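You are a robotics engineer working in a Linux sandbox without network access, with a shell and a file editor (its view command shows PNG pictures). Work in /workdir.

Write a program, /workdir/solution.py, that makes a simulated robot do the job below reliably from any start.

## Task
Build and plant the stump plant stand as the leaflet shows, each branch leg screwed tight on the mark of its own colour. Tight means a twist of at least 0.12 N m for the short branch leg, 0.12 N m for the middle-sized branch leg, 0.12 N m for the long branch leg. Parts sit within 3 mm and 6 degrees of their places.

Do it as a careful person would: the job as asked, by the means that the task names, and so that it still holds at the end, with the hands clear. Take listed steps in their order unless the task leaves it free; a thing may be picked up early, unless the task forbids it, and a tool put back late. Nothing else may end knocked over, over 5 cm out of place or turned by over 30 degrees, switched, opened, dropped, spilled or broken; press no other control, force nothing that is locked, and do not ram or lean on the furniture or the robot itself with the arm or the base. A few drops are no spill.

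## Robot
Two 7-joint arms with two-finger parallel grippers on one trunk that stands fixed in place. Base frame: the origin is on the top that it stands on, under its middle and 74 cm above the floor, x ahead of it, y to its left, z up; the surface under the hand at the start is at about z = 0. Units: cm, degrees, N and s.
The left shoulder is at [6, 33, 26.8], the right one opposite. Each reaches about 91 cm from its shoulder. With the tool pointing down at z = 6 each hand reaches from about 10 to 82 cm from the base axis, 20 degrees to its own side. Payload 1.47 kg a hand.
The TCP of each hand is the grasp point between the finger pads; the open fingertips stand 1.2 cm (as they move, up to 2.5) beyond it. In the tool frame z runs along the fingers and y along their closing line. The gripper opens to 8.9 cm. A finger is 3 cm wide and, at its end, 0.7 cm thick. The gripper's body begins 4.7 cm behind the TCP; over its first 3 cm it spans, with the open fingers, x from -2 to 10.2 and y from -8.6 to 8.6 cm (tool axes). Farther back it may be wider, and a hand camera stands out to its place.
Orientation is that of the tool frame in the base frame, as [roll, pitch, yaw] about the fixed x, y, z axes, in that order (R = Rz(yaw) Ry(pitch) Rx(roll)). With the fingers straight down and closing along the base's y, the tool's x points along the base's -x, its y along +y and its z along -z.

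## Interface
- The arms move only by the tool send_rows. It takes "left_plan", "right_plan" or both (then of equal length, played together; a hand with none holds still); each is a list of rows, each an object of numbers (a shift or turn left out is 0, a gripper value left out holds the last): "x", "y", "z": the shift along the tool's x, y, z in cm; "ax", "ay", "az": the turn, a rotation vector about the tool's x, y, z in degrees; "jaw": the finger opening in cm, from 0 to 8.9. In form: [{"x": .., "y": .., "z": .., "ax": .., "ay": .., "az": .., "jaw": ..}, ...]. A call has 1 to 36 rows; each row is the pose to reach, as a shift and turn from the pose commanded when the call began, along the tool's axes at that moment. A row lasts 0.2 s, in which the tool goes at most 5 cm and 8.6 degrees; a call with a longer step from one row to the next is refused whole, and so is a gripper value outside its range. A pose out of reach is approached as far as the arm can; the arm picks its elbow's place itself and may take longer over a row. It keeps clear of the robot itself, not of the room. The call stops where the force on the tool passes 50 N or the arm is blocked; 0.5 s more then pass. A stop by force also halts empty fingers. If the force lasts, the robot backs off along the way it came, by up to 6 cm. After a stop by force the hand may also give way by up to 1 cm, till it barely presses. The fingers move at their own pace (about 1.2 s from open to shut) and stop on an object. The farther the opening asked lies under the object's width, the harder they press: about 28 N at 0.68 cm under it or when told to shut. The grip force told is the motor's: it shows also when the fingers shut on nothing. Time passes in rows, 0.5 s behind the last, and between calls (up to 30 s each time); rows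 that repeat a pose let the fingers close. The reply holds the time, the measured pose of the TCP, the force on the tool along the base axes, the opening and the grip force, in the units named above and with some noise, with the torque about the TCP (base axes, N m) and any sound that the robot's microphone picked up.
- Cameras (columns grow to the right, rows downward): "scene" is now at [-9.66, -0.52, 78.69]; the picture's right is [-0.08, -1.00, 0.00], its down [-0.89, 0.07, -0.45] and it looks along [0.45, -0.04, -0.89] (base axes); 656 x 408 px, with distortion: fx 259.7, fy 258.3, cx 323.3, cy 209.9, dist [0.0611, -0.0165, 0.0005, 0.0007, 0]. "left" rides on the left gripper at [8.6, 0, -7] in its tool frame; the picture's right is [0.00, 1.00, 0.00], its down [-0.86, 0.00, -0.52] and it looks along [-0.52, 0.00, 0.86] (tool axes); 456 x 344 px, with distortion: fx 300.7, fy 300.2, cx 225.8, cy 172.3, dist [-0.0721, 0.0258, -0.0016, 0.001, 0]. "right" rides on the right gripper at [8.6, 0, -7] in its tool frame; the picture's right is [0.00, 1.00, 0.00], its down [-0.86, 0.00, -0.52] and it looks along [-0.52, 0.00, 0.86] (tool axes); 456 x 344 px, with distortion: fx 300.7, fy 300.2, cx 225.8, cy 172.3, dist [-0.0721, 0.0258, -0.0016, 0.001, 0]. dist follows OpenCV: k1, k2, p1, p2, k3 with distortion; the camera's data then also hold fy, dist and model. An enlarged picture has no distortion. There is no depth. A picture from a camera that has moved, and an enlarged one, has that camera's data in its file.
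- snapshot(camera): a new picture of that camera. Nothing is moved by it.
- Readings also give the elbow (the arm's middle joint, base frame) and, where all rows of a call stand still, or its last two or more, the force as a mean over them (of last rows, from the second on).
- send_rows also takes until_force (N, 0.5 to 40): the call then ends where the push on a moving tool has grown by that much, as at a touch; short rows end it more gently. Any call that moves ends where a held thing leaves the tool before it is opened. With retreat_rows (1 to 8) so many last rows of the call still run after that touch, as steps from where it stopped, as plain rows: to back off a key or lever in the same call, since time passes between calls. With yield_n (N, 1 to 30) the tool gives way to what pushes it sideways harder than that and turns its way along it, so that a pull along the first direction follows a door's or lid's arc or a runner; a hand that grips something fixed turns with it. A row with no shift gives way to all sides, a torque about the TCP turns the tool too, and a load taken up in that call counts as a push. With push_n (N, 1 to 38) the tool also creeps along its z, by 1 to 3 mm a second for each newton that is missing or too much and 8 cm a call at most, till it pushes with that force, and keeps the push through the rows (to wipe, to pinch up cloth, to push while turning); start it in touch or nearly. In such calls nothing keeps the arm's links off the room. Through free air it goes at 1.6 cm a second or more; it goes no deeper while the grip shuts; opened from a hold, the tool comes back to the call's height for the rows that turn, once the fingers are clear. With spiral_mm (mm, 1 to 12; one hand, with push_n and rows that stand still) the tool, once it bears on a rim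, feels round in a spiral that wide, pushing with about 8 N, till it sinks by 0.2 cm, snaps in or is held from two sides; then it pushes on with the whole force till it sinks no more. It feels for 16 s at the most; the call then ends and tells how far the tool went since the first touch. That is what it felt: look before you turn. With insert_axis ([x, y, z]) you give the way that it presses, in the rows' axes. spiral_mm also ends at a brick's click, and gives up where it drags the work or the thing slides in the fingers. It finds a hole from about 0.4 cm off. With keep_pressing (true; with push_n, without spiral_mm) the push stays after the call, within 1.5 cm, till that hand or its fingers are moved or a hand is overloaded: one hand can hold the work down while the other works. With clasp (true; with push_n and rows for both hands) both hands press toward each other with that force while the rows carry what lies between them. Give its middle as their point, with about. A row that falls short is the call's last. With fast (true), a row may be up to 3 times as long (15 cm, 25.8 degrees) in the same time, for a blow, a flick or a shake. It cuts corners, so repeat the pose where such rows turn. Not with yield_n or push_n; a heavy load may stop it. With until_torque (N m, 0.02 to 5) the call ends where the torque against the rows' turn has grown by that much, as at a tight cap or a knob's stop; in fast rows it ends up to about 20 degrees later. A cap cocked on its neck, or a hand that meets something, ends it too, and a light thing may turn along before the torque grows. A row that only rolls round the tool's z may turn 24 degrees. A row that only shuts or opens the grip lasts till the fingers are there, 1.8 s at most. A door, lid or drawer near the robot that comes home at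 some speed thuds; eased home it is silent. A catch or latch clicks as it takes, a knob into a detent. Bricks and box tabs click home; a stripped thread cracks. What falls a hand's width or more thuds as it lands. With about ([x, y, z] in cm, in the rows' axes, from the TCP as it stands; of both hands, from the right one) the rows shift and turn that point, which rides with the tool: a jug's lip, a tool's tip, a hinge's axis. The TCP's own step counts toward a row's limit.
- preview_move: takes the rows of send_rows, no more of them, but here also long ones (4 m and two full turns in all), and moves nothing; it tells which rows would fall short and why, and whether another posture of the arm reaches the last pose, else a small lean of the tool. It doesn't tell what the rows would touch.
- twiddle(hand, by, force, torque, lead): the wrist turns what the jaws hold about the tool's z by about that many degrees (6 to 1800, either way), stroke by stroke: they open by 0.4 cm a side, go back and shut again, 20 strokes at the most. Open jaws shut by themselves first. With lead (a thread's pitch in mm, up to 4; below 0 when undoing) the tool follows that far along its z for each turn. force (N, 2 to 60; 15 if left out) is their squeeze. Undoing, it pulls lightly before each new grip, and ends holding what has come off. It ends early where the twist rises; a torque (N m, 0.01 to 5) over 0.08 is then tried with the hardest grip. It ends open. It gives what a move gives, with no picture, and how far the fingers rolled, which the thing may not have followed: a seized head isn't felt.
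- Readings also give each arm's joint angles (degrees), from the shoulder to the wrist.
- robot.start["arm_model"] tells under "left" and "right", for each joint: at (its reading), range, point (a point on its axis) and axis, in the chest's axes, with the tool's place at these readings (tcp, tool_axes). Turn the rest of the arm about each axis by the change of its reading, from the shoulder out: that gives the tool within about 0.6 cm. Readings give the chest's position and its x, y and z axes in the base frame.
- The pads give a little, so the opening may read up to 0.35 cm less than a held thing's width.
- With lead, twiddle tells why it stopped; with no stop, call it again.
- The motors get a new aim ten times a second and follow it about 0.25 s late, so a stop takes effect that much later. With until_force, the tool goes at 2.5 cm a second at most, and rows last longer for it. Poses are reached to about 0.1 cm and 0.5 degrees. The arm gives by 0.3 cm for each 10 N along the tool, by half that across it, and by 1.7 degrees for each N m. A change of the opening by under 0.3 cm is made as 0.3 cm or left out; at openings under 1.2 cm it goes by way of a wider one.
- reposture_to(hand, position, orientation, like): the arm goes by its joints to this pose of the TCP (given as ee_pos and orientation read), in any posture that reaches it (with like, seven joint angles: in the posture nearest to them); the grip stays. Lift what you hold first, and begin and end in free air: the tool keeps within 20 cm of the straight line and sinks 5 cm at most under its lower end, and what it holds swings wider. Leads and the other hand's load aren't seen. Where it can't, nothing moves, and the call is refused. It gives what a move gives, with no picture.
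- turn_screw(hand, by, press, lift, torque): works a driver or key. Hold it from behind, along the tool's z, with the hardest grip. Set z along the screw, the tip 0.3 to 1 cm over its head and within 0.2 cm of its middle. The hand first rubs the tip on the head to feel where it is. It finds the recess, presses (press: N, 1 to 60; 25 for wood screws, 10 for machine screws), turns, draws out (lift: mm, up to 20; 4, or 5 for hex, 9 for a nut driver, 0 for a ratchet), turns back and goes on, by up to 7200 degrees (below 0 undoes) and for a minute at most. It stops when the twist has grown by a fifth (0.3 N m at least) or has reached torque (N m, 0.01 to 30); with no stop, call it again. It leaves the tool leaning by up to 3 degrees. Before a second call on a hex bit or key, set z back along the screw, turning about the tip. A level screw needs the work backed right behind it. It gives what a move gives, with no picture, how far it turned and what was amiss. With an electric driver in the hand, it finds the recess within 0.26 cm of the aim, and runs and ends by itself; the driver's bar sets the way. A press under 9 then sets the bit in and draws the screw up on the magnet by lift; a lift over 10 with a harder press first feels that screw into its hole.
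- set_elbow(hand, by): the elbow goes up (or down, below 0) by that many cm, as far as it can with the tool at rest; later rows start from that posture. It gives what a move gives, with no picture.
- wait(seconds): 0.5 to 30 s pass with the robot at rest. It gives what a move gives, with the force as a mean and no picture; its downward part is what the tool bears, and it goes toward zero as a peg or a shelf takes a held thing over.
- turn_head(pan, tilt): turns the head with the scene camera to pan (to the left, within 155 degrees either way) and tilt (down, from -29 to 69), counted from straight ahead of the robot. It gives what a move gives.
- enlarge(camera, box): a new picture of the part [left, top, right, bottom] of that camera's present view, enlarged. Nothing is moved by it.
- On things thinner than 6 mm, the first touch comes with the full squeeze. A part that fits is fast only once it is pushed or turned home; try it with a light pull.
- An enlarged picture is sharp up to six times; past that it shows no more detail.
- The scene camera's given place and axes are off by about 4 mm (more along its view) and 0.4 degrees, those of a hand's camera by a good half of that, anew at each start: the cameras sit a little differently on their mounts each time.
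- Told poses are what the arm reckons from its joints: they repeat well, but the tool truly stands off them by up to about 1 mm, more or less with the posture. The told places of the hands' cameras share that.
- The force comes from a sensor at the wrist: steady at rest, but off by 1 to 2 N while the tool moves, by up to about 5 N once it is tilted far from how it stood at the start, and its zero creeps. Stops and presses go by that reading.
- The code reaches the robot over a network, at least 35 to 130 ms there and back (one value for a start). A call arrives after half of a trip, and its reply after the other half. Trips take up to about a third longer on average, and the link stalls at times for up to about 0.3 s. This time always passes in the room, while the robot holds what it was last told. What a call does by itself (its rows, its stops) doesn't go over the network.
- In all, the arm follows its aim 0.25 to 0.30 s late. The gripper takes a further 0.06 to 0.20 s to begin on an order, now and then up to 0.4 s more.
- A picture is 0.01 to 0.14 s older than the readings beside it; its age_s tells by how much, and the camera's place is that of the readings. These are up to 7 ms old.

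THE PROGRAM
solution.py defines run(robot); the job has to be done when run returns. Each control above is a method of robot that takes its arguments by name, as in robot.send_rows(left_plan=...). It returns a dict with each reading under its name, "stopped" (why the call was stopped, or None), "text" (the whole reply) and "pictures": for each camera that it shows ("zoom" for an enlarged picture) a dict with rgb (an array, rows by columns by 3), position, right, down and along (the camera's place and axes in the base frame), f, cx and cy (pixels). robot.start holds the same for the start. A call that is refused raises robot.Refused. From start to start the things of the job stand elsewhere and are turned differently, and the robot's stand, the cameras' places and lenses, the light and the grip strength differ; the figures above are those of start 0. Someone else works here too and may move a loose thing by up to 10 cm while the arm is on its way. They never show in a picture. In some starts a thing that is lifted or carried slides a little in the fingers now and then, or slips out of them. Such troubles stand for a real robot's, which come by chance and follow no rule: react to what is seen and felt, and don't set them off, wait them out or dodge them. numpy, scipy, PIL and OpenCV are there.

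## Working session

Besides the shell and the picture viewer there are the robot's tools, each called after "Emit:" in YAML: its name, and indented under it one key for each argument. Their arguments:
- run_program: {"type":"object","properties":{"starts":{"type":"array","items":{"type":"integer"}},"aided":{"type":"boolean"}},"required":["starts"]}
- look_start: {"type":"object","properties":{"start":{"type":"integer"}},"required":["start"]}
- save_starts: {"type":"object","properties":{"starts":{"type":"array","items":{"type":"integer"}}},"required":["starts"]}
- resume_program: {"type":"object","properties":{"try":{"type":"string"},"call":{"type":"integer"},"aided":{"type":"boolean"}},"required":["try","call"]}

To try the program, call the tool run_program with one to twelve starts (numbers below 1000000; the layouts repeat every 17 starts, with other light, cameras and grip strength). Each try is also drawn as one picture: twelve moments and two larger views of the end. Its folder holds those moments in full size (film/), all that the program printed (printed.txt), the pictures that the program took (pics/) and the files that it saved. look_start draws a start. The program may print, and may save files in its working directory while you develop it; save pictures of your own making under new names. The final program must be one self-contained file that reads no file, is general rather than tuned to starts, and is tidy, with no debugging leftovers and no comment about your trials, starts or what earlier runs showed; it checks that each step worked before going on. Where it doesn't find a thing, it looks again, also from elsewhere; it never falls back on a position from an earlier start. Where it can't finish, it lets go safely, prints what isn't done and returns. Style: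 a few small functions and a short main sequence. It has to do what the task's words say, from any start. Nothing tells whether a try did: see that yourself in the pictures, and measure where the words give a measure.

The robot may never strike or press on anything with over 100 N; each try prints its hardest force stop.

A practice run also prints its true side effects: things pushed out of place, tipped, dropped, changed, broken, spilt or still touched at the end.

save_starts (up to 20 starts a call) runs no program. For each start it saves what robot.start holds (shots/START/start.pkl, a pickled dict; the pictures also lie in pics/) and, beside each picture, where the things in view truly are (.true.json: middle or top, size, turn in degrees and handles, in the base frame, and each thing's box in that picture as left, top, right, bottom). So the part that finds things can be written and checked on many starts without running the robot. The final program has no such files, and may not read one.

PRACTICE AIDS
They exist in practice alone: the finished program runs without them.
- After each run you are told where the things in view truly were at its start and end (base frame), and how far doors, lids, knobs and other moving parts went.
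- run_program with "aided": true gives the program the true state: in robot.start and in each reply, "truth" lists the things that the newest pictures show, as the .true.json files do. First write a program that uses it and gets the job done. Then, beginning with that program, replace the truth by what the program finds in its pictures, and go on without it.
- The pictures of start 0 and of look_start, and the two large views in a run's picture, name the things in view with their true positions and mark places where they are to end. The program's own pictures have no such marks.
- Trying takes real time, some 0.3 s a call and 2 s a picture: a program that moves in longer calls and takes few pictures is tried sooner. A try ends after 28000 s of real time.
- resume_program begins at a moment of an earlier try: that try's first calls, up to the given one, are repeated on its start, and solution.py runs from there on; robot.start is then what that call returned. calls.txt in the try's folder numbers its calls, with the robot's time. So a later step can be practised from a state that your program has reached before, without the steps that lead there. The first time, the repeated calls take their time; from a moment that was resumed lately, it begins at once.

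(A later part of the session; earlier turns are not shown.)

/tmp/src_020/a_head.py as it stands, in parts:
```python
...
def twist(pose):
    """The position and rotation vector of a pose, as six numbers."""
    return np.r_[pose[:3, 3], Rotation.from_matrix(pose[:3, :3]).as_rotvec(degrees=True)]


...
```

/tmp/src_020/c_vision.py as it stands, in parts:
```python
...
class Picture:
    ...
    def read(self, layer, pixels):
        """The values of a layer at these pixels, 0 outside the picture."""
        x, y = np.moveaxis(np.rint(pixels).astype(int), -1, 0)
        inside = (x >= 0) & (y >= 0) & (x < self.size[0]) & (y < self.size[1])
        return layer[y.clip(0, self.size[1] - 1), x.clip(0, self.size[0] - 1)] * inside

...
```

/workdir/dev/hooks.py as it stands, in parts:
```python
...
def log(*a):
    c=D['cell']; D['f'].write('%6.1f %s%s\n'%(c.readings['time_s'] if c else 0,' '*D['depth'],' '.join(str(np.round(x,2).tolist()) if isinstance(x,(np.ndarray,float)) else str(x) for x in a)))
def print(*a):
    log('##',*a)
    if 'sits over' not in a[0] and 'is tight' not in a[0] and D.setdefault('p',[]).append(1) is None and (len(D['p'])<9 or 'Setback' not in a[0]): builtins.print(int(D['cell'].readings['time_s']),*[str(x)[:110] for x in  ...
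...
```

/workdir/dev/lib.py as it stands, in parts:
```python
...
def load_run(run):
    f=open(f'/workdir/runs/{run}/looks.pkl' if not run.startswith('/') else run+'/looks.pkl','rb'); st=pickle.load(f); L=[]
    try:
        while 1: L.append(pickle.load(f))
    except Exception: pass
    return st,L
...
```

View /tmp/m.png

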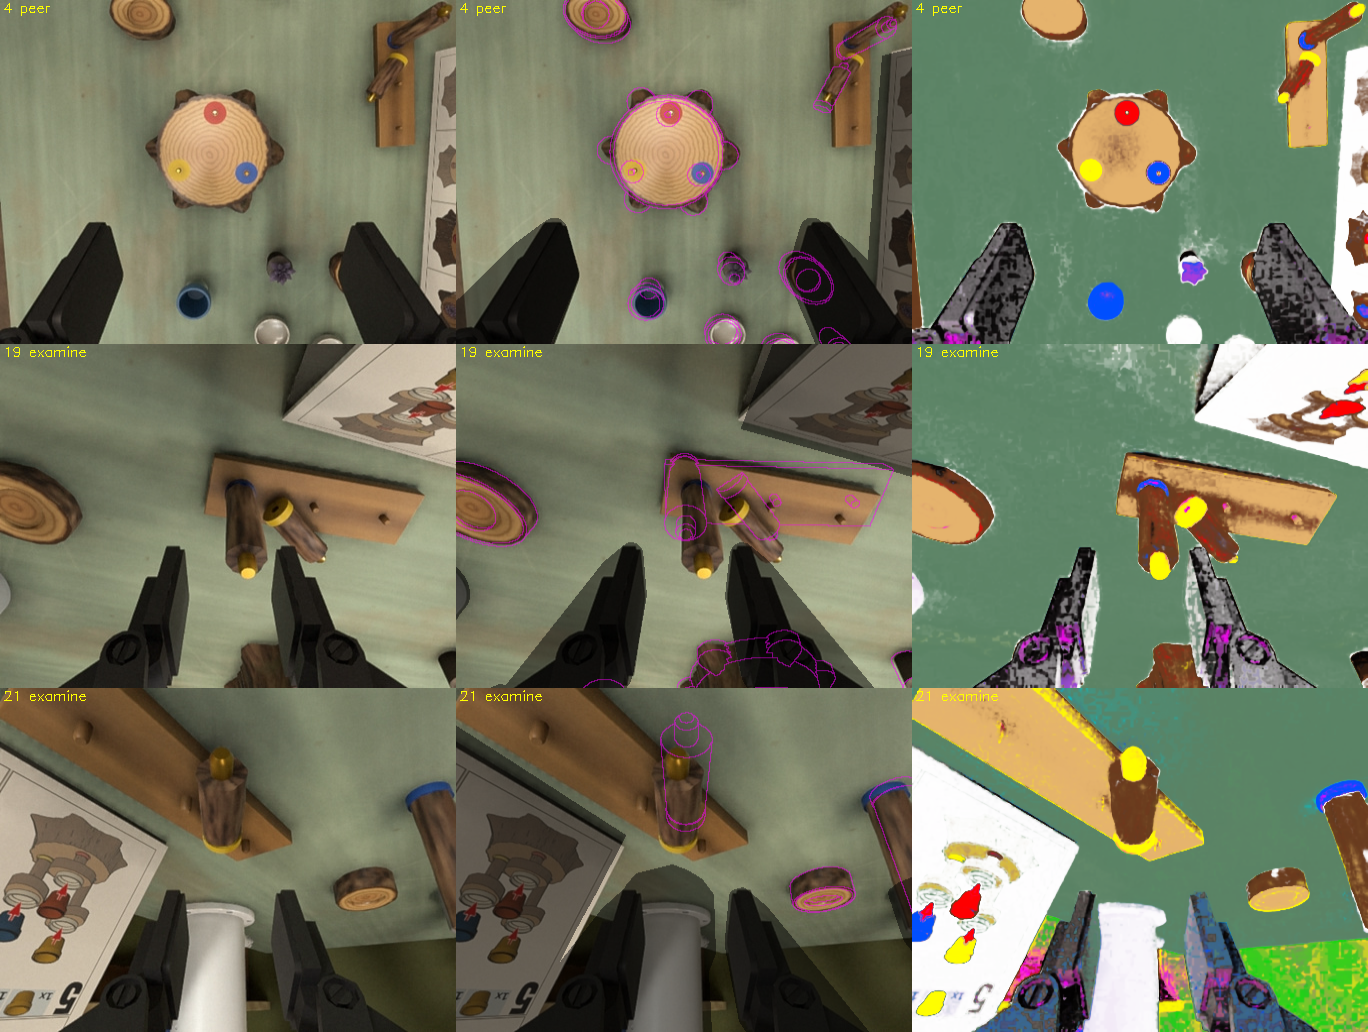

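```bash
cd /workdir; f(){ grep -v "route\|look \|twist_felt\|wrist_room\|FORCE.*\[-\?[67]\.[0-9]*, \|inspect$" runs/020_start$1/log.txt | awk -v a=$2 -v b=$3 '$1>=a && $1<=b' | cut -c1-${4:-135}; }; f 25 500 600; echo; f 25 760 800; echo; f 25 925 1060
```

```text
 534.8 ## The long leg is tight.
 534.8 pick_up slice 0.73 [58,4] right cost 0.8 tilt -0 w 7.3
 536.5  scrutinise -> slice 0.76 [58,4] err [0.06, -0.07, 0.0] lean 0/0 dyaw -0.7 hole 0.94
 545.5 ## Setback: the fingers missed the slice.
 552.2  locate_stand -> [38.08, 3.75, -175.31] err [0.08, -0.05, 0.0] lean 0/0 dyaw -0.3
 552.2  lose slice 0.76 [58,4] review
 552.2  admit slice 0.79 [64,10] err [-0.83, -0.36, 0.0] lean 0/0 dyaw 0.0
 552.2 survey -> slice 0.77 [70,-23] | strip 0.64 [55,-17] | slice 0.76 [75,2] | orange pot 0.81 [17,15] | blue pot 0.85 [19,-4] | yell
 552.2 pick_up slice 0.77 [70,-23] right cost 1.0 tilt -0 w 7.3
 563.5  scrutinise -> slice 0.44 [71,-23] err [0.0, -0.16, 0.0] lean 0/0 dyaw 8.1 hole 0.91
 576.0 pick_up -> w 5.71
 576.0 mount right red 1
 579.8  load moved [-0.01, 0.05, 0.12] -0.49 w 5.71 err [0.05, -0.04, -0.05] lean 0/0 dyaw 8.7
 579.8  locate_stand -> [38.01, 3.78, -175.58] err [0.01, -0.02, 0.0] lean 0/0 dyaw -0.6
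 586.7  touch_down -> 0.64 off [-0.03, 0.0] [-0.3, -0.3, -0.9]
 588.0  feel_for_seat -> True [-0.0, 0.01, 0.22] [-2.5, -2.7, -0.4]
 592.2  release -> slice 0.60 [38,9] z8.1 tilt -1
 592.2  locate_stand -> [37.98, 3.78, -175.53] err [-0.02, -0.02, 0.0] lean 0/0 dyaw -0.5
 592.2  lose slice 0.00 [38,9] z8.0 check_seat
 592.2  seat red 1 False trust 0.63 [-0.08, 0.0, -7.18] err [0.07, -0.03, 0.05] lean 0/0 dyaw 1.3
 592.2 ## Setback: the slice does not sit in its place.
 592.2 pick_up slice 0.63 [38,9] z8.0 right cost 0.7 tilt -0 w 7.3
 593.7   propped -> slice 0.66 [38,9] z8.0 => slice 0.73 [38,9] z7.9
 593.7  scrutinise -> slice 0.73 [38,9] z7.9 err [-0.01, -0.06, -0.05] lean 1/0 dyaw 0.1 hole 0.92

 768.6 pick_up -> w 5.13
 768.6 mount right yellow 2
 772.8  REFUSED reposture_to it found no way there; nothing moved
 776.1  REFUSED reposture_to it found no way there; nothing moved
 780.0  load moved [-0.03, -0.0, -0.01] 0.42 w 5.13 err [0.15, -0.12, -0.03] lean 63/63 dyaw -10.9
 780.0 ## Setback: the stand is not where it was.
 781.2 REFUSED reposture_to it found no way there; nothing moved
 792.3 load moved [-0.02, 0.01, 0.21] -1.18 w 5.13 err [0.2, 0.1, -0.1] lean 1/1

 927.6  load moved [0.08, 0.01, 0.13] 0.63 w 4.76 err [0.03, -0.14, -0.2] lean 1/1
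 927.6  locate_stand -> [38.1, 3.75, -175.93] err [0.1, -0.05, 0.0] lean 0/0 dyaw -0.9
 937.6  touch_down -> -0.13 off [-0.03, 0.07] [-0.1, -0.4, 0.7]
 941.8  release -> orange pot 0.60 [38,9] z10.0 tilt 0
 941.8  locate_stand -> [38.08, 3.74, -175.9] err [0.08, -0.06, 0.0] lean 0/0 dyaw -0.9
 941.8  lose orange pot 0.00 [38,9] z10.2 check_seat
 941.8  seat red 3 False trust 0.8 [-0.04, -0.21, -0.0] err [0.05, -0.06, 0.05] lean 0/0
 941.8 ## Setback: the orange pot does not sit in its place.
 941.8 pick_up orange pot 0.80 [38,9] z10.2 right cost 1.0 tilt -0 w 6.2
 943.7   propped -> orange pot 0.84 [38,9] z10.2 => orange pot 0.88 [38,9] z10.1
 943.7  scrutinise -> orange pot 0.84 [38,9] z10.2 err [0.01, -0.07, 0.05] lean 0/0
 955.0 pick_up -> w 4.79
 955.0 mount right red 3
 956.2  load moved [-0.01, -0.0, 0.16] 1.17 w 4.79 err [0.05, -0.02, -0.07] lean 1/0
 956.2  locate_stand -> [38.09, 3.76, -175.92] err [0.09, -0.04, 0.0] lean 0/0 dyaw -0.9
 964.5  touch_down -> -0.13 off [0.0, -0.03] [-0.3, -0.8, 0.9]
 968.4  release -> orange pot 0.60 [38,9] z10.1 tilt 1
 968.4  locate_stand -> [38.06, 3.77, -175.97] err [0.06, -0.03, 0.0] lean 0/0 dyaw -1.0
 968.4  seat red 3 True trust 0.84 [-0.04, -0.07, 0.0] err [0.04, 0.03, 0.05] lean 0/0
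 968.4 ## The orange pot sits over the red mark.
 968.4 pick_up blue pot 0.91 [19,-3] right cost 0.9 tilt -0 w 6.2
 971.0  scrutinise -> blue pot 0.86 [19,-4] err [0.05, 0.05, -0.05] lean 0/0
 981.0 pick_up -> w 4.76
 981.0 mount right yellow 3
 983.1  load moved [-0.02, 0.02, 0.06] 1.48 w 4.76 err [0.06, -0.07, -0.04] lean 1/1
 983.1  locate_stand -> [38.1, 3.57, -176.26] err [0.1, -0.23, 0.0] lean 0/0 dyaw -1.3
 991.4  touch_down -> -0.03 off [0.02, 0.06] [-0.2, -0.5, 0.5]
 995.2  release -> blue pot 0.60 [34,1] z12.7 tilt 1
 995.2  locate_stand -> [38.03, 3.73, -176.89] err [0.03, -0.07, 0.0] lean 0/0 dyaw -1.9
 995.2  lose blue pot 0.00 [34,1] z12.8 check_seat
 995.2  seat yellow 3 False trust 0.76 [0.26, 0.15, -0.0] err [0.11, -0.03, 0.05] lean 0/0
 995.2 ## Setback: the blue pot does not sit in its place.
 995.2 pick_up blue pot 0.76 [34,1] z12.8 right cost 1.0 tilt -0 w 6.2
 996.8   propped -> blue pot 0.90 [34,1] z12.2 => blue pot 0.89 [34,1] z12.6
 996.8  scrutinise -> blue pot 0.90 [34,1] z12.2 err [-0.2, -0.18, -0.5] lean 0/0
1011.8 pick_up -> w 4.76
1011.8 mount right yellow 3
1013.1  load moved [0.02, 0.02, -0.26] -0.14 w 4.76 err [-0.24, -0.19, -0.3] lean 0/0
1013.1  locate_stand -> [38.17, 3.57, -176.54] err [0.17, -0.23, 0.0] lean 0/0 dyaw -1.5
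1021.8  touch_down -> -0.28 off [-0.05, 0.04] [-0.8, -0.7, 0.3]
1026.1  release -> blue pot 0.60 [34,1] z12.5 tilt 0
1026.1  locate_stand -> [38.04, 3.78, -176.99] err [0.04, -0.02, 0.0] lean 0/0 dyaw -2.0
1026.1  lose blue pot 0.00 [34,1] z12.8 check_seat
1026.1  seat yellow 3 False trust 0.8 [0.23, 0.33, 0.0] err [0.05, 0.04, 0.05] lean 0/0
1026.1 ## Setback: the blue pot does not sit in its place.
1026.1 pick_up blue pot 0.80 [34,1] z12.8 right cost 1.0 tilt -0 w 6.2
1027.7   propped -> blue pot 0.90 [34,1] z12.2 => blue pot 0.97 [34,1] z12.5
1027.7  scrutinise -> blue pot 0.97 [34,1] z12.5 err [-0.01, 0.02, -0.14] lean 3/0
1041.8 pick_up -> w 4.76
1041.8 mount right yellow 3
1042.9  load moved [-0.01, 0.03, -0.12] -1.22 w 4.76 err [0.03, -0.03, -0.06] lean 1/3
1042.9  locate_stand -> [38.18, 3.71, -176.04] err [0.18, -0.09, 0.0] lean 0/0 dyaw -1.0
1052.1  touch_down -> -0.02 off [0.06, 0.03] [-0.4, -0.3, 0.5]
1055.9  release -> blue pot 0.60 [34,1] z12.8 tilt 2
1055.9  locate_stand -> [38.03, 3.74, -176.96] err [0.03, -0.06, 0.0] lean 0/0 dyaw -2.0
1055.9  lose blue pot 0.00 [34,1] z12.8 check_seat
1055.9  seat yellow 3 False trust 0.77 [0.25, 0.22, -0.0] err [0.06, -0.07, 0.05] lean 0/0
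1055.9 ## Setback: the blue pot does not sit in its place.
1055.9 pick_up blue pot 0.77 [34,1] z12.8 right cost 1.0 tilt -0 w 6.2
1057.7   propped -> blue pot 0.91 [34,1] z12.2 => blue pot 0.94 [34,1] z12.5
1057.7  scrutinise -> blue pot 0.91 [34,1] z12.2 err [-0.24, -0.22, -0.5] lean 0/0
```

```bash
cd /workdir; cat > dev/f.sh <<'E'
#!/bin/bash
# usage: f.sh RUN from to [width] [extra grep -v]
grep -v "route\|look \|twist_felt\|wrist_room\|FORCE.*\[-\?[67]\.[0-9]*, \|inspect$\|${5:-zzzz}" /workdir/runs/$1/log.txt | awk -v a=$2 -v b=$3 '$1>=a && $1<=b' | sed 's/ -> / /; s/, /,/g; s/  */ /g' | cut -c1-${4:-125}
E
chmod +x dev/f.sh; dev/f.sh 020_start32 270 330; echo; dev/f.sh 020_start32 480 530;echo; dev/f.sh 020_start32 780 880; echo; dev/f.sh 020_start32 880 1270 125 "survey" | grep "##\|lose\|admit" | uniq -f1 -c | head -20
```

```text
 275.0 ## The short leg is tight.
 275.0 pick_up middle leg 0.73 [45,1] L90 left cost 7.0 tilt 33 w 3.7
 289.9 scrutinise middle leg 0.60 [45,1] L90 err [0.01,0.18,0.05] lean 90/90 dyaw -0.4
 303.6 STOP call 184 send_rows stopped in row 3 (left hand): the held thing left the tool; the commanded pose is now the meas
 303.6 lose middle leg 0.00 [45,1] L90 z7.0 act
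 303.6 ## Setback: the middle leg slipped out of the fingers.
 310.6 locate_stand [26.34,-33.13,-130.02] err [0.14,-0.03,0.0] lean 0/0 dyaw -0.0
 310.6 admit middle leg 0.31 [26,-26] L90 err [-19.1,-26.04,0.05] lean 90/90 dyaw 57.9
 310.6 admit middle leg 0.66 [45,0] L90 err [0.4,-0.14,0.05] lean 90/90 dyaw 89.4
 310.6 survey slice 0.73 [6,-20] | slice 0.83 [36,-9] | strip 0.53 [47,-14] | slice 0.80 [47,-29] | orange pot 0.67 [27,-58] 
 310.6 pick_up middle leg 0.66 [45,0] L90 left cost 7.2 tilt 33 w 3.7

 483.3 ## The middle leg is tight.
 483.3 pick_up long leg 0.66 [48,-7] right cost 1.5 tilt -0 w 3.7
 489.3 scrutinise long leg 0.38 [46,-7] err [-0.81,-0.35,-1.25] lean 0/0
 503.8 pick_up w 2.24
 503.8 mount right blue 0
 505.9 load moved [0.03,0.01,0.04] 2.86 w 2.24 err [-0.62,0.52,-1.24] lean 3/0
 505.9 locate_stand [26.15,-32.94,-130.65] err [-0.05,0.06,0.0] lean 0/0 dyaw -0.6
 514.9 touch_down -0.44 off [0.02,-0.01] [-0.3,0.0,0.6]
 518.5 release long leg 0.60 [31,-31] z4.6 tilt 3
 518.5 locate_stand [26.17,-32.92,-130.69] err [-0.03,0.08,0.0] lean 0/0 dyaw -0.7
 518.5 lose long leg 0.00 [31,-31] z5.0 check_seat
 518.5 seat blue 0 False trust 0.31 [9.19,5.75,-29.28] err [0.3,12.36,-7.25] lean 90/0 dyaw -2.1
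 518.5 ## Setback: the long leg does not sit in its place.
 520.4 admit barrel 0.70 [15,-61] err [-0.05,0.14,0.0] lean 0/0
 520.4 admit long leg 0.76 [43,-33] L90 err [-0.06,0.02,0.05] lean 90/90 dyaw 89.6
 520.4 peer missing []
 520.4 pick_up long leg 0.76 [43,-33] L90 right cost 13.0 tilt -50 w 2.8

 781.4 REFUSED reposture_to it found no way there; nothing moved
 785.2 load moved [0.0,0.0,0.0] -0.0 w 5.02 err [0.45,0.49,0.38] lean 0/3
 785.2 locate_stand [26.17,-32.68,-129.29] err [-0.13,0.02,0.0] lean 0/0 dyaw -0.3
 792.4 touch_down 0.64 off [0.02,0.02] [-0.9,0.0,0.8]
 808.0 feel_for_seat False [0.01,0.4,0.65] [-1.3,-0.1,2.3]
 808.0 ## Setback: the saucer did not find its seat.
 812.1 load moved [0.08,0.0,0.92] -1.4 w 5.02 err [-0.06,0.59,-0.61] lean 1/3
 820.1 touch_down -0.46 off [0.0,-0.01] [-0.6,0.0,0.1]
 822.4 release saucer 0.60 [20,-8] z-0.5 tilt -1
 828.1 locate_stand [26.17,-32.68,-129.29] err [-0.13,0.02,0.0] lean 0/0 dyaw -0.3
 828.1 survey strip 0.53 [47,-14] | orange pot 0.78 [27,-58] | blue pot 0.92 [51,-63] | yellow pot 0.89 [53,-73] | rosette 0.
 839.4 locate_stand [26.18,-32.67,-128.89] err [-0.12,0.03,0.0] lean 0/0 dyaw 0.1
 839.4 lose slice 0.00 [22,-30] z8.0 check_seat
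 839.4 seat red 1 False trust 0.73 [-0.14,0.08,-4.09] err [0.04,0.13,0.05] lean 0/0 dyaw 0.0
 842.2 locate_stand [26.26,-32.74,-127.82] err [-0.04,-0.04,0.0] lean 0/0 dyaw 1.2
 842.2 lose slice 0.00 [26,-38] z10.6 check_seat
 842.2 seat yellow 1 False trust 0.64 [-0.06,0.12,-7.75] err [0.03,0.13,0.05] lean 0/0 dyaw -6.6
 844.6 ## Setback: the stand is not where it was.
 850.2 locate_stand [26.26,-32.74,-127.82] err [-0.04,-0.04,0.0] lean 0/0 dyaw 1.2
 850.2 survey strip 0.53 [47,-14] | orange pot 0.78 [27,-58] | blue pot 0.92 [51,-63] | yellow pot 0.89 [53,-73] | rosette 0.
 859.9 ## Setback: the stand is not where it was.
 865.5 locate_stand [26.26,-32.74,-127.82] err [-0.04,-0.04,0.0] lean 0/0 dyaw 1.2
 865.5 survey strip 0.53 [47,-14] | orange pot 0.78 [27,-58] | blue pot 0.92 [51,-63] | yellow pot 0.89 [53,-73] | rosette 0.
 875.9 ## Setback: the stand is not where it was.

      8  891.3 ## Setback: the stand is not where it was.
      1 1022.3 ## Setback: stopped (left hand): the arm was blocked (forearm on something outside); the commanded pose is now the mea
     15 1036.6 ## Setback: the stand is not where it was.
      1 1266.5 ## Not done: the slice over the red mark,the slice over the yellow mark,the saucer over the red mark,the saucer over t
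```

```bash
cd /workdir; dev/f.sh 020_start32 1005 1030; grep route runs/020_start32/log.txt | awk '$1>985 && $1<1040' | cut -c1-100; echo 17; dev/f.sh 020_start17 250 420 125 "locate\|load m\|touch_d\|pick_up w" | head -24;  dev/f.sh 020_start17 1660 1700 | head; dev/f.sh 020_start17 1900 1930; dev/f.sh 020_start17 2200 2530 125 "locate\|load m\|touch_d\|pick_up w\|survey" | head -40
```

```text
1005.0 ## Setback: the stand is not where it was.
1012.0 locate_stand [26.26,-32.74,-127.82] err [-0.04,-0.04,0.0] lean 0/0 dyaw 1.2
1012.0 survey strip 0.53 [47,-14] | orange pot 0.78 [27,-58] | blue pot 0.92 [51,-63] | yellow pot 0.89 [53,-73] | rosette 0.
1022.3 STOP call 727 reposture_to stopped (left hand): the arm was blocked (forearm on something outside); the commanded pose
1022.3 ## Setback: stopped (left hand): the arm was blocked (forearm on something outside); the commanded pose is now the mea
1026.0 locate_stand [26.26,-32.74,-127.82] err [-0.04,-0.04,0.0] lean 0/0 dyaw 1.2
1026.0 survey strip 0.53 [47,-14] | orange pot 0.78 [27,-58] | blue pot 0.92 [51,-63] | yellow pot 0.89 [53,-73] | rosette 0.
 991.5 route left 0 vias [26.0, -12.0, 0.0, 31.0, 0.0, 5.0, 10.0]
 994.5  route left 0 vias [69.0, 31.0, -0.0, 70.0, -3.0, 64.0, 10.0]
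1008.3 route left 0 vias [26.0, -12.0, 0.0, 31.0, 0.0, 5.0, 10.0]
1012.0  route left 0 vias [69.0, 31.0, -0.0, 70.0, -3.0, 64.0, 10.0]
1024.7 route left 0 vias [26.0, -12.0, 0.0, 31.0, 0.0, 5.0, -0.0]
1026.0  route left 0 vias [68.0, 31.0, 0.0, 69.0, 3.0, 65.0, -13.0]
1039.2 route left 0 vias [26.0, -12.0, 0.0, 31.0, 0.0, 5.0, -13.0]
17
 260.5 ## The short leg is tight.
 260.5 pick_up middle leg 0.58 [22,15] L90 right cost 14.0 tilt -0 w 3.7
 269.2 propped middle leg 0.70 [22,15] L90 => middle leg 0.71 [22,15] L91
 269.2 scrutinise middle leg 0.70 [22,15] L90 err [0.05,-0.05,0.05] lean 90/90 dyaw 0.0
 278.6 pick_up w 2.2
 293.0 release middle leg 0.60 [28,29] L90 tilt 1
 293.0 lose middle leg 0.60 [28,29] L90 set_down
 296.6 admit middle leg 0.82 [28,29] L90 err [0.08,-0.0,0.05] lean 90/90 dyaw -89.8
 296.6 peer missing []
 296.6 pick_up middle leg 0.82 [28,29] L90 right cost 12.5 tilt -0 w 3.7
 308.3 scrutinise middle leg 0.71 [28,29] L90 err [0.01,-0.04,0.05] lean 90/90 dyaw -89.3
 320.4 pick_up w 2.24
 332.5 release middle leg 0.60 [28,29] L90 tilt 1
 332.5 lose middle leg 0.60 [28,29] L90 set_down
 334.5 admit middle leg 0.81 [28,29] L90 err [0.2,0.01,0.05] lean 90/90 dyaw -89.3
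 334.5 peer missing []
 334.5 pick_up middle leg 0.81 [28,29] L90 right cost 12.4 tilt -0 w 3.7
 342.7 scrutinise middle leg 0.72 [28,29] L90 err [0.05,0.0,0.05] lean 90/90 dyaw 89.9
 352.4 pick_up w 2.2
 365.1 release middle leg 0.60 [28,29] L90 tilt 1
 365.1 lose middle leg 0.60 [28,29] L90 set_down
 367.7 admit middle leg 0.75 [28,29] L90 err [0.06,-0.06,0.05] lean 90/90 dyaw 89.5
 367.7 peer missing []
 367.7 pick_up middle leg 0.75 [28,29] L90 right cost 12.5 tilt -0 w 3.7
1662.4 lose blue pot 0.71 [55,-31] review
1662.4 scrutinise saucer 0.90 [50,-37] err [0.05,-0.0,-0.0] lean 0/0
1671.7 pick_up w 5.2
1671.7 mount right blue 2
1673.8 load moved [-0.04,0.02,-0.0] 0.9 w 5.2 err [0.05,0.01,-0.03] lean 1/0
1673.8 locate_stand [30.91,-17.4,38.5] err [0.01,-0.0,0.0] lean 0/0 dyaw 0.5
1680.7 touch_down -0.04 off [0.03,0.03] [0.2,-0.1,0.3]
1684.6 release saucer 0.60 [26,-18] z14.8 tilt 1
1684.6 locate_stand [30.97,-17.35,38.32] err [0.07,0.05,0.0] lean 0/0 dyaw 0.3
1684.6 lose saucer 0.00 [26,-18] z14.9 check_seat
1901.4 peer missing ['blue pot']
1908.7 lose long leg 0.42 [26,10] review
1908.7 admit blue pot 0.57 [-12,-8] L76 err [-44.83,4.42,-12.7] lean 76/0 dyaw -13.6
1908.7 peer missing []
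1908.7 pick_up blue pot 0.57 [-12,-8] L76 right cost 8.5 tilt 20 w 6.2
1916.9 REFUSED reposture_to it found no way there; nothing moved
1921.8 STOP call 1175 reposture_to stopped (right hand): the arm was blocked (arm near the robot's body); the commanded pose 
1921.8 ## Setback: stopped (right hand): the arm was blocked (arm near the robot's body); the commanded pose is now the measu
1928.0 locate_stand [30.98,-17.34,38.32] err [0.08,0.06,0.0] lean 0/0 dyaw 0.3
1928.0 survey strip 0.60 [30,6] | barrel 0.54 [33,-12] z12.3 | blue pot 0.57 [-12,-8] L76 missing []
2215.3 release blue pot 0.60 [33,-13] z12.4 tilt -0
2215.3 lose blue pot 0.00 [33,-13] z12.8 check_seat
2215.3 seat yellow 3 False trust 0.31 [-0.44,-0.12,-157.86] err [0.18,0.07,-0.5] lean 0/0
2215.3 ## Setback: the blue pot does not sit in its place.
2216.9 admit blue pot 0.31 [33,-13] z12.2 err [-0.08,0.04,-0.5] lean 0/0
2216.9 peer missing []
2229.9 peer missing []
2229.9 pick_up blue pot 0.51 [32,-13] z12.3 right cost 1.8 tilt -0 w 6.2
2237.2 propped blue pot 0.28 [33,-13] z12.8 => blue pot 0.36 [33,-13] L18 z12.3
2237.2 scrutinise blue pot 0.36 [33,-13] L18 z12.3 err [-0.48,-0.02,0.0] lean 18/0 dyaw -44.9
2243.1 peer missing []
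2253.2 peer missing []
2256.8 lose barrel 0.30 [32,-10] z12.8 review
2256.8 admit barrel 0.37 [33,-13] z12.8 err [-0.39,-0.41,-0.5] lean 0/0
2256.8 peer missing []
2264.6 peer missing []
2271.1 peer missing []
2271.1 pick_up blue pot 0.31 [33,-13] L18 z12.3 right cost 3.4 tilt -0 w 6.2
2280.2 propped blue pot 0.30 [33,-13] L18 z12.3 => blue pot 0.32 [33,-13] L31 z12.8
2280.2 scrutinise blue pot 0.30 [33,-13] L18 z12.3 err [-0.51,-0.14,0.0] lean 18/0 dyaw -31.3
2280.2 lose blue pot 0.30 [33,-13] L18 z12.3 examine
2280.2 admit blue pot 0.37 [30,-16] L76 err [-2.75,-3.03,-12.7] lean 76/0 dyaw 39.5
2285.6 lose blue pot 0.37 [30,-16] L76 review
2285.6 peer missing ['blue pot']
2290.6 peer missing ['blue pot']
2298.4 lose barrel 0.46 [33,-13] z12.8 review
2298.4 admit blue pot 0.54 [33,37] err [0.12,49.36,-12.75] lean 0/0
2298.4 peer missing ['barrel cactus']
2298.4 pick_up blue pot 0.54 [33,37] right cost 5.3 tilt 20 w 6.2
2310.2 scrutinise blue pot 0.00 [33,36] err [0.11,49.28,-12.75] lean 0/0
2310.2 lose blue pot 0.00 [33,36] examine
2319.9 peer missing ['blue pot','barrel cactus']
2324.7 admit barrel 0.57 [33,-13] z12.3 err [0.08,0.1,-1.05] lean 0/0
2324.7 peer missing ['blue pot']
2334.8 peer missing ['blue pot']
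2338.1 peer missing ['blue pot']
2347.3 peer missing ['blue pot']
2358.7 peer missing ['blue pot']
2374.2 admit blue pot 0.55 [-7,17] L180 err [-40.22,30.13,-12.75] lean 180/0
2374.2 peer missing []
```

```bash
cd /workdir; dev/f.sh 020_start17 1683 1905 150 "locate\|load m\|touch_d\|pick_up w\|peer m" | head -30; grep "look " runs/020_start17/log.txt | awk '$1>1600 && $1<1800' | awk '{printf "%s:%s ",$1,$3}'; echo; for n in 18 19 20 21 22 26; do echo == $n; grep "##.*Setback" runs/020_start$n/log.txt | cut -c1-70 | uniq -f1 -c; done
```

```text
1684.6 release saucer 0.60 [26,-18] z14.8 tilt 1
1684.6 lose saucer 0.00 [26,-18] z14.9 check_seat
1684.6 seat blue 2 False trust 0.63 [0.43,0.09,0.0] err [0.18,-0.39,0.05] lean 0/0
1684.6 ## Setback: the saucer does not sit in its place.
1684.6 pick_up saucer 0.63 [26,-18] z14.9 right cost 2.3 tilt -0 w 6.6
1686.1 propped saucer 0.81 [26,-18] z14.9 => saucer 0.84 [26,-19] L35 z13.4
1686.1 scrutinise saucer 0.81 [26,-18] z14.9 err [0.04,-0.02,0.05] lean 0/0
1696.9 pick_up w 5.16
1696.9 mount right blue 2
1709.6 release saucer 0.60 [26,-18] z14.7 tilt -0
1709.6 seat blue 2 True trust 0.67 [0.2,-0.07,-0.0] err [-0.07,-0.3,0.05] lean 0/0
1709.6 ## The saucer sits over the blue mark.
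1709.6 pick_up orange pot 0.87 [67,-31] right cost 1.0 tilt -0 w 6.2
1714.2 scrutinise orange pot 0.81 [66,-31] err [0.02,0.04,-0.05] lean 0/0
1725.0 pick_up w 4.64
1725.0 mount right red 3
1740.5 release orange pot 0.60 [34,-21] z10.0 tilt 1
1740.5 seat red 3 True trust 0.71 [0.08,0.04,-0.0] err [0.04,0.05,0.05] lean 0/0
1740.5 ## The orange pot sits over the red mark.
1740.5 pick_up blue pot 0.87 [54,-28] right cost 0.8 tilt -0 w 6.2
1742.9 scrutinise blue pot 0.84 [54,-28] err [-0.02,-0.09,-0.05] lean 0/0
1753.6 pick_up w 4.64
1753.6 mount right yellow 3
1766.6 release blue pot 0.60 [33,-13] z12.7 tilt 1
1766.6 seat yellow 3 True trust 0.83 [-0.04,0.02,-0.0] err [0.09,-0.02,0.05] lean 0/0
1766.6 ## The blue pot sits over the yellow mark.
1766.6 pick_up yellow pot 0.81 [62,-39] right cost 0.9 tilt -0 w 6.2
1769.0 scrutinise yellow pot 0.96 [62,-40] err [0.06,-0.04,-0.05] lean 0/0
1778.3 pick_up w 4.64
1778.3 mount right blue 3
1600.2:116 1612.4:117 1623.5:118 1629.9:119 1647.0:120 1658.8:121 1662.4:122 1673.8:123 1684.6:124 1686.1:125 1698.0:126 1709.6:127 1714.2:128 1728.3:129 1740.5:130 1742.9:131 1755.5:132 1766.6:133 1769.0:134 1781.6:135 1793.2:136 1795.7:137 
== 18
      1  406.7 ## Setback: the short leg keeps getting away.
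      2  941.2 ## Setback: the slice did not find its seat.
== 19
     13  384.0 ## Setback: the fingers met something on the way to the middle 
== 20
      3   78.6 ## Setback: no hand can get at the short leg.
== 21
      1  788.7 ## Setback: the stand is not where it was.
== 22
      1  296.8 ## Setback: the fingers missed the middle leg.
      2 1082.2 ## Setback: the left arm has no clear way.
      2 1282.6 ## Setback: the fingers missed the barrel cactus.
      1 1360.1 ## Setback: no hand can get at the barrel cactus.
      1 1409.3 ## Setback: the fingers missed the barrel cactus.
== 26
      1  108.4 ## Setback: the middle leg slipped out of the fingers.
      1  177.2 ## Setback: the left arm has no clear way.
      1  452.2 ## Setback: no hand can get at the long leg.
      1  667.8 ## Setback: the slice did not find its seat.
      1  857.2 ## Setback: the fingers missed the saucer.
      1 1007.4 ## Setback: the blue pot does not sit in its place.
```

```bash
cd /workdir; dev/f.sh 020_start17 1781 1880 150 "locate\|load m\|touch_d\|pick_up w\|peer m" | head -24; grep "look " runs/020_start17/log.txt | awk '$1>1790 && $1<1860' | awk '{printf "%s:%s ",$1,$3}'; echo; echo 18;  dev/f.sh 020_start18 60 130 125 "locate\|load m\|touch_d\|pick_up w\|peer m"| head -14; dev/f.sh 020_start18 900 1020 125 "peer m\|survey"| head -30; echo 19; dev/f.sh 020_start19 330 460 125 "locate\|load m\|touch_d\|pick_up w\|peer m\|survey"| head -20; echo 20; dev/f.sh 020_start20 60 130 125 "locate\|load m\|touch_d\|pick_up w\|peer m\|survey"| head -20
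```

```text
1793.2 release yellow pot 0.60 [26,-18] z15.2 tilt 1
1793.2 seat blue 3 True trust 0.89 [-0.02,-0.01,0.0] err [0.09,0.08,0.05] lean 0/0
1793.2 ## The yellow pot sits over the blue mark.
1793.2 pick_up rosette 0.58 [29,-40] right cost 1.2 tilt -0 w 5.2
1795.7 scrutinise rosette 0.55 [29,-40] err [0.04,0.03,-0.0] lean 0/0
1806.0 pick_up w 3.72
1806.0 mount right red 4
1819.4 release rosette 0.60 [34,-21] z10.5 tilt -3
1819.4 seat red 4 True trust 0.41 [-0.04,0.04,0.0] err [0.11,-0.1,0.05] lean 0/0
1819.4 ## The rosette sits over the red mark.
1819.4 pick_up barrel 0.67 [42,-45] right cost 0.8 tilt -0 w 4.9
1821.6 scrutinise barrel 0.63 [42,-45] err [0.04,-0.02,-0.0] lean 0/0
1831.0 pick_up w 3.2
1831.0 mount right yellow 4
1844.7 release barrel 0.60 [33,-13] z13.4 tilt 0
1844.7 seat yellow 4 True trust 0.41 [0.02,-0.01,0.0] err [0.09,0.03,0.05] lean 0/0
1844.7 ## The barrel cactus sits over the yellow mark.
1844.7 pick_up column 0.60 [52,-47] right cost 0.9 tilt -0 w 3.6
1848.0 scrutinise column 0.61 [51,-46] err [0.02,-0.05,0.0] lean 0/0
1859.7 pick_up w 2.08
1859.7 mount right blue 4
1873.0 release column 0.60 [26,-18] z15.8 tilt -1
1873.0 seat blue 4 True trust 0.42 [-0.02,0.05,-0.0] err [0.13,-0.02,0.05] lean 0/0
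1873.0 ## The column cactus sits over the blue mark.
1793.2:136 1795.7:137 1807.8:138 1819.4:139 1821.6:140 1833.2:141 1844.7:142 1848.0:143 
18
 65.0 admit short leg 0.69 [40,4] L90 z1.2 err [-0.16,-0.02,0.05] lean 90/90 dyaw 5.4
 65.0 calibrate [-0.2,0.02,-0.18,0.03,-0.07,0.02] err [0.01,0.02,0.0] lean 0/0 dyaw 0.5
 65.0 pick_up short leg 0.69 [40,4] L90 z1.2 right cost 9.6 tilt -50 w 3.7
 81.9 scrutinise short leg 0.70 [40,4] L90 z1.2 err [0.03,0.01,0.05] lean 90/90 dyaw 6.1
 94.3 pick_up w 2.16
 109.1 release short leg 0.60 [15,-8] tilt 40
 109.1 pick_up saucer 0.69 [47,-1] right cost 2.3 tilt -0 w 6.6
 115.6 scrutinise saucer 0.83 [47,-1] err [0.08,0.09,-0.0] lean 0/0
 126.4 pick_up w 5.11
 901.7 REFUSED reposture_to it found no way there; nothing moved
 905.5 load moved [-0.06,0.02,0.06] 0.2 w 5.8 err [0.0,0.09,-0.1] lean 28/27 dyaw 2.2
 905.5 locate_stand [35.18,-16.92,-24.18] err [-0.02,0.08,0.0] lean 0/0 dyaw -0.2
 931.0 touch_down 1.05 off [-2.07,2.11] [-0.1,0.1,0.3]
 941.2 feel_for_seat False [-1.95,1.36,1.0] [0.9,0.9,4.7]
 941.2 ## Setback: the slice did not find its seat.
 944.9 REFUSED reposture_to it found no way there; nothing moved
 950.6 load moved [-0.07,0.01,-0.05] -0.33 w 5.8 err [-0.02,0.06,-0.06] lean 0/0 dyaw 1.2
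 957.5 touch_down -0.02 off [0.08,0.02] [0.7,0.6,0.4]
 959.8 release slice 0.60 [23,0] tilt -1
 964.6 locate_stand [35.18,-16.92,-24.18] err [-0.02,0.08,0.0] lean 0/0 dyaw -0.2
 974.0 locate_stand [35.19,-16.92,-24.36] err [-0.01,0.08,0.0] lean 0/0 dyaw -0.4
 974.0 seat red 1 True trust 0.69 [-0.02,-0.04,2.59] err [-0.0,0.1,0.05] lean 0/0 dyaw 3.2
 974.0 pick_up slice 0.60 [23,0] left cost 1.0 tilt -0 w 7.3
 980.7 scrutinise slice 0.73 [23,0] err [0.11,0.1,0.01] lean 0/0 dyaw 0.6 hole 0.9
 991.1 pick_up w 5.8
 991.1 mount left yellow 1
 995.3 load moved [-0.07,-0.01,-0.03] 1.59 w 5.8 err [0.03,-0.0,0.03] lean 2/0 dyaw 0.7
 995.3 locate_stand [35.21,-16.88,-24.06] err [0.01,0.12,0.0] lean 0/0 dyaw -0.1
1003.1 touch_down 1.01 off [-0.01,-0.02] [-0.6,-1.9,-0.1]
1018.5 feel_for_seat False [-0.66,0.05,1.12] [0.0,-1.6,4.5]
1018.5 ## Setback: the slice did not find its seat.
19
 332.3 scrutinise middle leg 0.81 [29,21] L90 err [-0.02,-0.1,0.05] lean 90/90 dyaw -89.6
 342.1 pick_up w 2.24
 354.9 release middle leg 0.60 [29,21] L90 tilt -19
 354.9 lose middle leg 0.60 [29,21] L90 set_down
 357.1 admit middle leg 0.72 [29,21] L90 err [-0.02,0.07,0.05] lean 90/90 dyaw 90.0
 357.1 peer missing []
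 357.1 pick_up middle leg 0.72 [29,21] L90 left cost 8.7 tilt -50 w 3.7
 376.5 scrutinise middle leg 0.76 [29,21] L90 err [-0.06,-0.03,0.05] lean 90/90 dyaw 89.8
 384.0 ## Setback: the fingers met something on the way to the middle leg.
 390.7 pick_up middle leg 0.76 [29,21] L90 right cost 13.4 tilt -0 w 3.7
 407.9 scrutinise middle leg 0.68 [29,21] L90 err [-0.08,-0.07,0.05] lean 90/90 dyaw -89.7
 417.7 pick_up w 2.19
 430.8 release middle leg 0.60 [29,21] L90 tilt 2
 430.8 lose middle leg 0.60 [29,21] L90 set_down
 432.4 admit middle leg 0.79 [29,21] L90 err [0.02,-0.01,0.05] lean 90/90 dyaw 89.6
 432.4 peer missing []
 432.4 pick_up middle leg 0.79 [29,21] L90 right cost 8.9 tilt -50 w 3.7
 446.9 scrutinise middle leg 0.71 [29,21] L90 err [0.01,-0.05,0.05] lean 90/90 dyaw -89.7
 454.0 ## Setback: the fingers met something on the way to the middle leg.
20
 65.7 calibrate [0.04,-0.13,-0.06,-0.08,0.09,0.0] err [-0.01,-0.06,0.0] lean 0/0 dyaw -0.3
 65.7 pick_up orange pot 0.71 [40,4] right cost 2.4 tilt -0 w 6.2
 78.6 scrutinise orange pot 0.07 [42,3] err [-36.99,30.94,-0.05] lean 0/0
 78.6 lose orange pot 0.07 [42,3] examine
 78.6 ## Setback: no hand can get at the short leg.
 86.8 ## Setback: no hand can get at the short leg.
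 86.8 shove short leg 0.51 [40,4] L90
 86.8 ## Setback: no hand can get at the short leg.
 86.8 pick_up short leg 0.51 [40,4] L90 left cost 25.2 tilt 20 w 2.8
 112.9 lose strip 0.45 [35,10] review
 112.9 scrutinise short leg 0.28 [40,5] L90 err [-0.02,0.9,-1.15] lean 90/90 dyaw 89.3
 112.9 lose short leg 0.28 [40,5] L90 examine
 112.9 admit strip 0.36 [35,10] 
 112.9 admit short leg 0.35 [40,3] L90 z1.2 err [-0.0,-0.24,0.05] lean 90/90 dyaw -90.0
 118.3 peer missing []
 120.5 peer missing []
 122.9 peer missing []
 124.8 peer missing []
 124.8 pick_up short leg 0.35 [40,3] L90 z1.2 left cost 9.1 tilt 33 w 3.7
```

```bash
cd /workdir; for n in 17 18 19 20 21 22 23 24 25 26 27 32; do awk -v n=$n '/route/{a=b; b=$0} /REFUSED/{if(b!=last){print n, a; print "  ", b}; last=b; c++} END{print n,"refusals",c+0}' runs/020_start$n/log.txt; done | sed 's/\.0//g; s/  */ /g; s/route //; s/vias//' | head -70; grep -c . runs/020_start25/calls.txt
```

```text
17 1261.4 left 1  [171, -33, -52, 155, 147, -51, 26]
 1280 left 1  [60, 10, 0, 115, 0, 56, 9]
17 1901.4 right 0  [13, 31, 0, 73, 4, 95, 12]
 1908.7 right 2  [136, -7, -1, 145, -15, 58, -30]
17 1939.4 right 0  [42, -41, -0, 139, 0, 82, -38]
 1941.3 right 2  [136, -7, -1, 145, -15, 58, -30]
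17 2161.8 left 0  [141, -18, -0, 133, -3, 84, -8]
 2164 left 1  [80, -15, 0, 122, 0, 73, -130]
17 refusals 5
18 877.7 right 0  [171, -66, -56, 173, 127, -70, -122]
 897 right 0  [22, -18, -0, 139, 0, 58, -74]
18 897 right 0  [22, -18, -0, 139, 0, 58, -74]
 942 right 0  [60, -1, -0, 142, 0, 39, -140]
18 refusals 3
19 107.9 right 0  [60, -40, 0, 173, 0, 48, 15]
 119.1 right 0  [126, -53, -61, 150, 133, -71, 4]
19 576.4 right 1  [55, 11, -0, 93, -0, 76, 85]
 580.5 right 1  [61, 27, -5, 135, -34, -35, 15]
19 1476.5 right 0  [69, 24, -5, 141, -22, -37, 10]
 1500.8 right 0  [97, 26, -27, 128, -3, -10, -159]
19 1755.6 right 0  [60, -12, -0, 154, 0, 38, 68]
 1769.2 right 0  [124, -55, -60, 146, 133, -75, 43]
19 1792.9 right 2  [15, -25, 68, 151, -146, -44, 16]
 1818.3 right 1  [4, -64, 0, 165, 0, 79, 13]
19 refusals 8
20 342.7 left 0  [13, -25, 0, 171, -72, 18, -80]
 368 left 0  [85, -19, -0, 170, -45, 76, 156]
20 refusals 1
21 351.5 right 1  [26, -12, 0, 31, 0, 5, -144]
 358.9 left 2  [130, -34, -0, 169, -0, 45, -65]
21 358.9 left 2  [130, -34, -0, 169, -0, 45, -65]
 383.1 left 1  [43, 17, -0, 108, 0, 55, -62]
21 763.1 left 0  [171, -69, -56, 174, 126, -72, -108]
 779.3 left 0  [44, 22, -0, 97, 0, 61, -137]
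21 779.3 left 0  [44, 22, -0, 97, 0, 61, -137]
 790 left 0  [67, 27, -0, 104, -1, 49, -133]
21 refusals 5
22 691.4 right 0  [66, -37, -64, 156, 136, -51, 98]
 710.1 right 0  [56, -33, 0, 153, -0, 60, 150]
22 988.3 left 0  [-34, -13, -0, 129, -1, 84, -4]
 997.4 left 1  [154, -15, 0, 130, 1, 84, 4]
22 1258.5 left 0  [26, -12, 0, 31, 0, 5, 95]
 1262.5 right 0  [41, -85, -45, 174, 135, -89, -39]
22 1308.7 left 0  [26, -12, 0, 31, 0, 5, 95]
 1312.7 right 0  [40, -85, -45, 174, 135, -89, -39]
22 1384.9 left 0  [26, -12, 0, 31, 0, 5, 96]
 1389 right 0  [41, -85, -45, 174, 135, -89, -39]
22 1437.4 left 0  [26, -12, 0, 31, 0, 5, 95]
 1441.7 right 0  [40, -82, -45, 173, 135, -87, -40]
22 refusals 7
23 123.8 right 1  [51, 22, 0, 109, 0, 49, -9]
 141.9 right 0  [87, -64, -53, 159, 133, -77, 34]
23 283.4 right 0  [42, -3, -3, 150, -80, 14, -79]
 313.1 right 0  [70, 23, -6, 155, 24, -54, 1]
23 631.3 right 0  [33, -8, 0, 150, 0, 38, -59]
 646.2 right 0  [80, -78, -48, 161, 133, -91, 155]
23 753.7 right 0  [-56, 12, 0, 126, 0, 43, 4]
 769.5 right 0  [96, -72, -42, 159, 140, -88, -9]
23 855.3 right 0  [-41, -1, 0, 138, 0, 43, 34]
 868.6 right 0  [82, -73, -34, 159, 148, -91, -111]
23 921.1 right 0  [3, -61, -61, 162, 126, -71, -59]
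 939.5 right 0  [-4, -56, -1, 152, -0, 84, -65]
23 refusals 8
24 68 right 0  [38, 13, -0, 122, -12, 63, -25]
 95.2 right 0  [91, 27, -1, 122, -46, 90, 157]
24 228.4 right 0  [69, 10, -2, 137, -69, 54, 138]
 252.9 right 0  [52, 2, -0, 142, -64, 43, -56]
24 565.8 right 0  [168, -50, -61, 164, 129, -59, 29]
 582.4 right 0  [32, -34, 0, 147, 0, 66, 104]
24 refusals 4
1125
```

```bash
cd /workdir; sed -n '706,732p' runs/020_start32/calls.txt | grep -v enlarge | paste -s | cut -c1-600; grep "STOP call 727" runs/020_start32/log.txt; ls runs/020_start32/film; python3 - <<'E'
import glob,numpy as np
d=[]
for f in glob.glob('/workdir/runs/020_*/calls.txt'):
    t0=0
    for l in open(f):
        p=l.split()
        try: t=float(p[1])
        except: continue
        if p[3].startswith('reposture'): d.append((t-t0,f[23:26],p[0],t))
        t0=t
x=np.array([a[0] for a in d]); print(len(x),np.percentile(x,[10,50,75,90,99]).round(1)); print([(round(a[0],1),)+a[1:] for a in sorted(d)[-12:]])
E
```

```text
707 1005.0 s reposture_to	709 1007.1 s send_rows	710 1008.3 s send_rows	711 1009.7 s reposture_to	712 1012.0 s reposture_to	723 1022.3 s reposture_to	724 1023.9 s send_rows	725 1024.7 s send_rows	726 1026.0 s reposture_to
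1022.3  STOP call 727 reposture_to stopped (left hand): the arm was blocked (forearm on something outside); the commanded pose is now the measured one
00_0s.png
01_45s.png
02_90s.png
03_141s.png
04_203s.png
05_289s.png
06_412s.png
07_570s.png
08_785s.png
09_924s.png
10_1086s.png
11_1267s.png
1861 [ 1.5  2.2  2.9  6.6 15.2]
[(16.1, '23/', '23', 36.7), (16.1, '25/', '42', 82.9), (16.2, '19/', '267', 478.5), (16.3, '19/', '573', 1050.9), (16.7, '32/', '56', 106.7), (16.9, '17/', '421', 719.2), (17.1, '19/', '41', 82.0), (17.1, '27/', '47', 87.1), (18.3, '19/', '209', 375.5), (21.4, '32/', '198', 332.6), (21.5, '22/', '190', 328.5), (22.1, '26/', '41', 87.0)]
```

```bash
cd /workdir; cat > /tmp/t3.py <<'E'
exec(open('/workdir/dev/lib.py').read())
st,L=load_run('020_start32')
for r in L:
    t=r['readings']['time_s']
    if 960<t<1060: print(r['k'],t,r['camera'],r['by'],np.round(r['readings']['left_joint angles']),np.round(r['readings']['right_joint angles']),np.round(r['readings']['left_ee_pos']))
print(L[-1]['table'],[(k,twist(p).round()) for k,p in L[-1]['furniture']])
E
python3 /tmp/t3.py
```

```text
70 963.5 scene survey [ 25. -14.   0.  34.  -0.   4.  11.] [ 23. -13.   1.  33.   2.   4. 142.] [ 11.  30. 117.]
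71 973.2 left inspect [69. 31.  1. 70. -3. 64. 11.] [ 23. -13.   1.  33.   2.   4. 142.] [ 31. -31.  28.]
72 979.4 scene survey [ 27. -12.  -0.  31.  -1.   5.  11.] [ 23. -13.   1.  33.   2.   4. 142.] [ 11.  30. 117.]
73 989.1 left inspect [68. 31.  2. 70. -4. 64. 11.] [ 23. -13.   1.  33.   2.   4. 142.] [ 31. -31.  28.]
74 994.5 scene survey [ 27. -12.  -0.  31.  -1.   5.  11.] [ 23. -13.   1.  33.   2.   4. 142.] [ 11.  30. 117.]
75 1005.0 left inspect [69. 31.  1. 70. -3. 64. 10.] [ 23. -13.   1.  33.   2.   4. 142.] [ 31. -31.  28.]
76 1012.0 scene survey [ 28. -12.  -1.  31.  -1.   5.  10.] [ 23. -13.   1.  33.   2.   4. 142.] [ 12.  30. 117.]
77 1026.0 scene survey [ 24. -12.   1.  31.   2.   5.  -1.] [ 23. -13.   1.  33.   2.   4. 142.] [ 11.  30. 117.]
78 1036.6 left inspect [ 67.  32.   1.  69.   3.  65. -13.] [ 23. -13.   1.  33.   2.   4. 142.] [ 31. -31.  28.]
79 1042.2 scene survey [ 25. -12.   0.  31.   1.   6. -13.] [ 23. -13.   2.  33.   2.   4. 142.] [ 11.  30. 117.]
80 1052.5 left inspect [ 66.  31.   2.  69.   2.  65. -13.] [ 23. -13.   1.  33.   2.   4. 142.] [ 31. -31.  28.]
81 1057.9 scene survey [ 26. -11.  -0.  30.   0.   6. -13.] [ 23. -13.   2.  33.   2.   4. 142.] [ 11.  30. 117.]
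(array([[  0.00033761,   0.99999994,   0.        ,  32.33043289],
       [ -0.99999994,   0.00033761,   0.        , -15.56319809],
       [  0.        ,   0.        ,   1.        ,   0.        ],
       [  0.        ,   0.        ,   0.        ,   1.        ]]), array([60.44538116, 41.01551056])) [('post', array([0., 0., 0., 0., 0., 0.])), ('leaflet', array([ 63., -35.,   0.,  -0.,  -0., -90.])), ('wall', array([ 32.,  45.,   0.,   0.,   0., -90.])), ('bench', array([ 73., -16.,   0.,   0.,   0., -90.]))]
```

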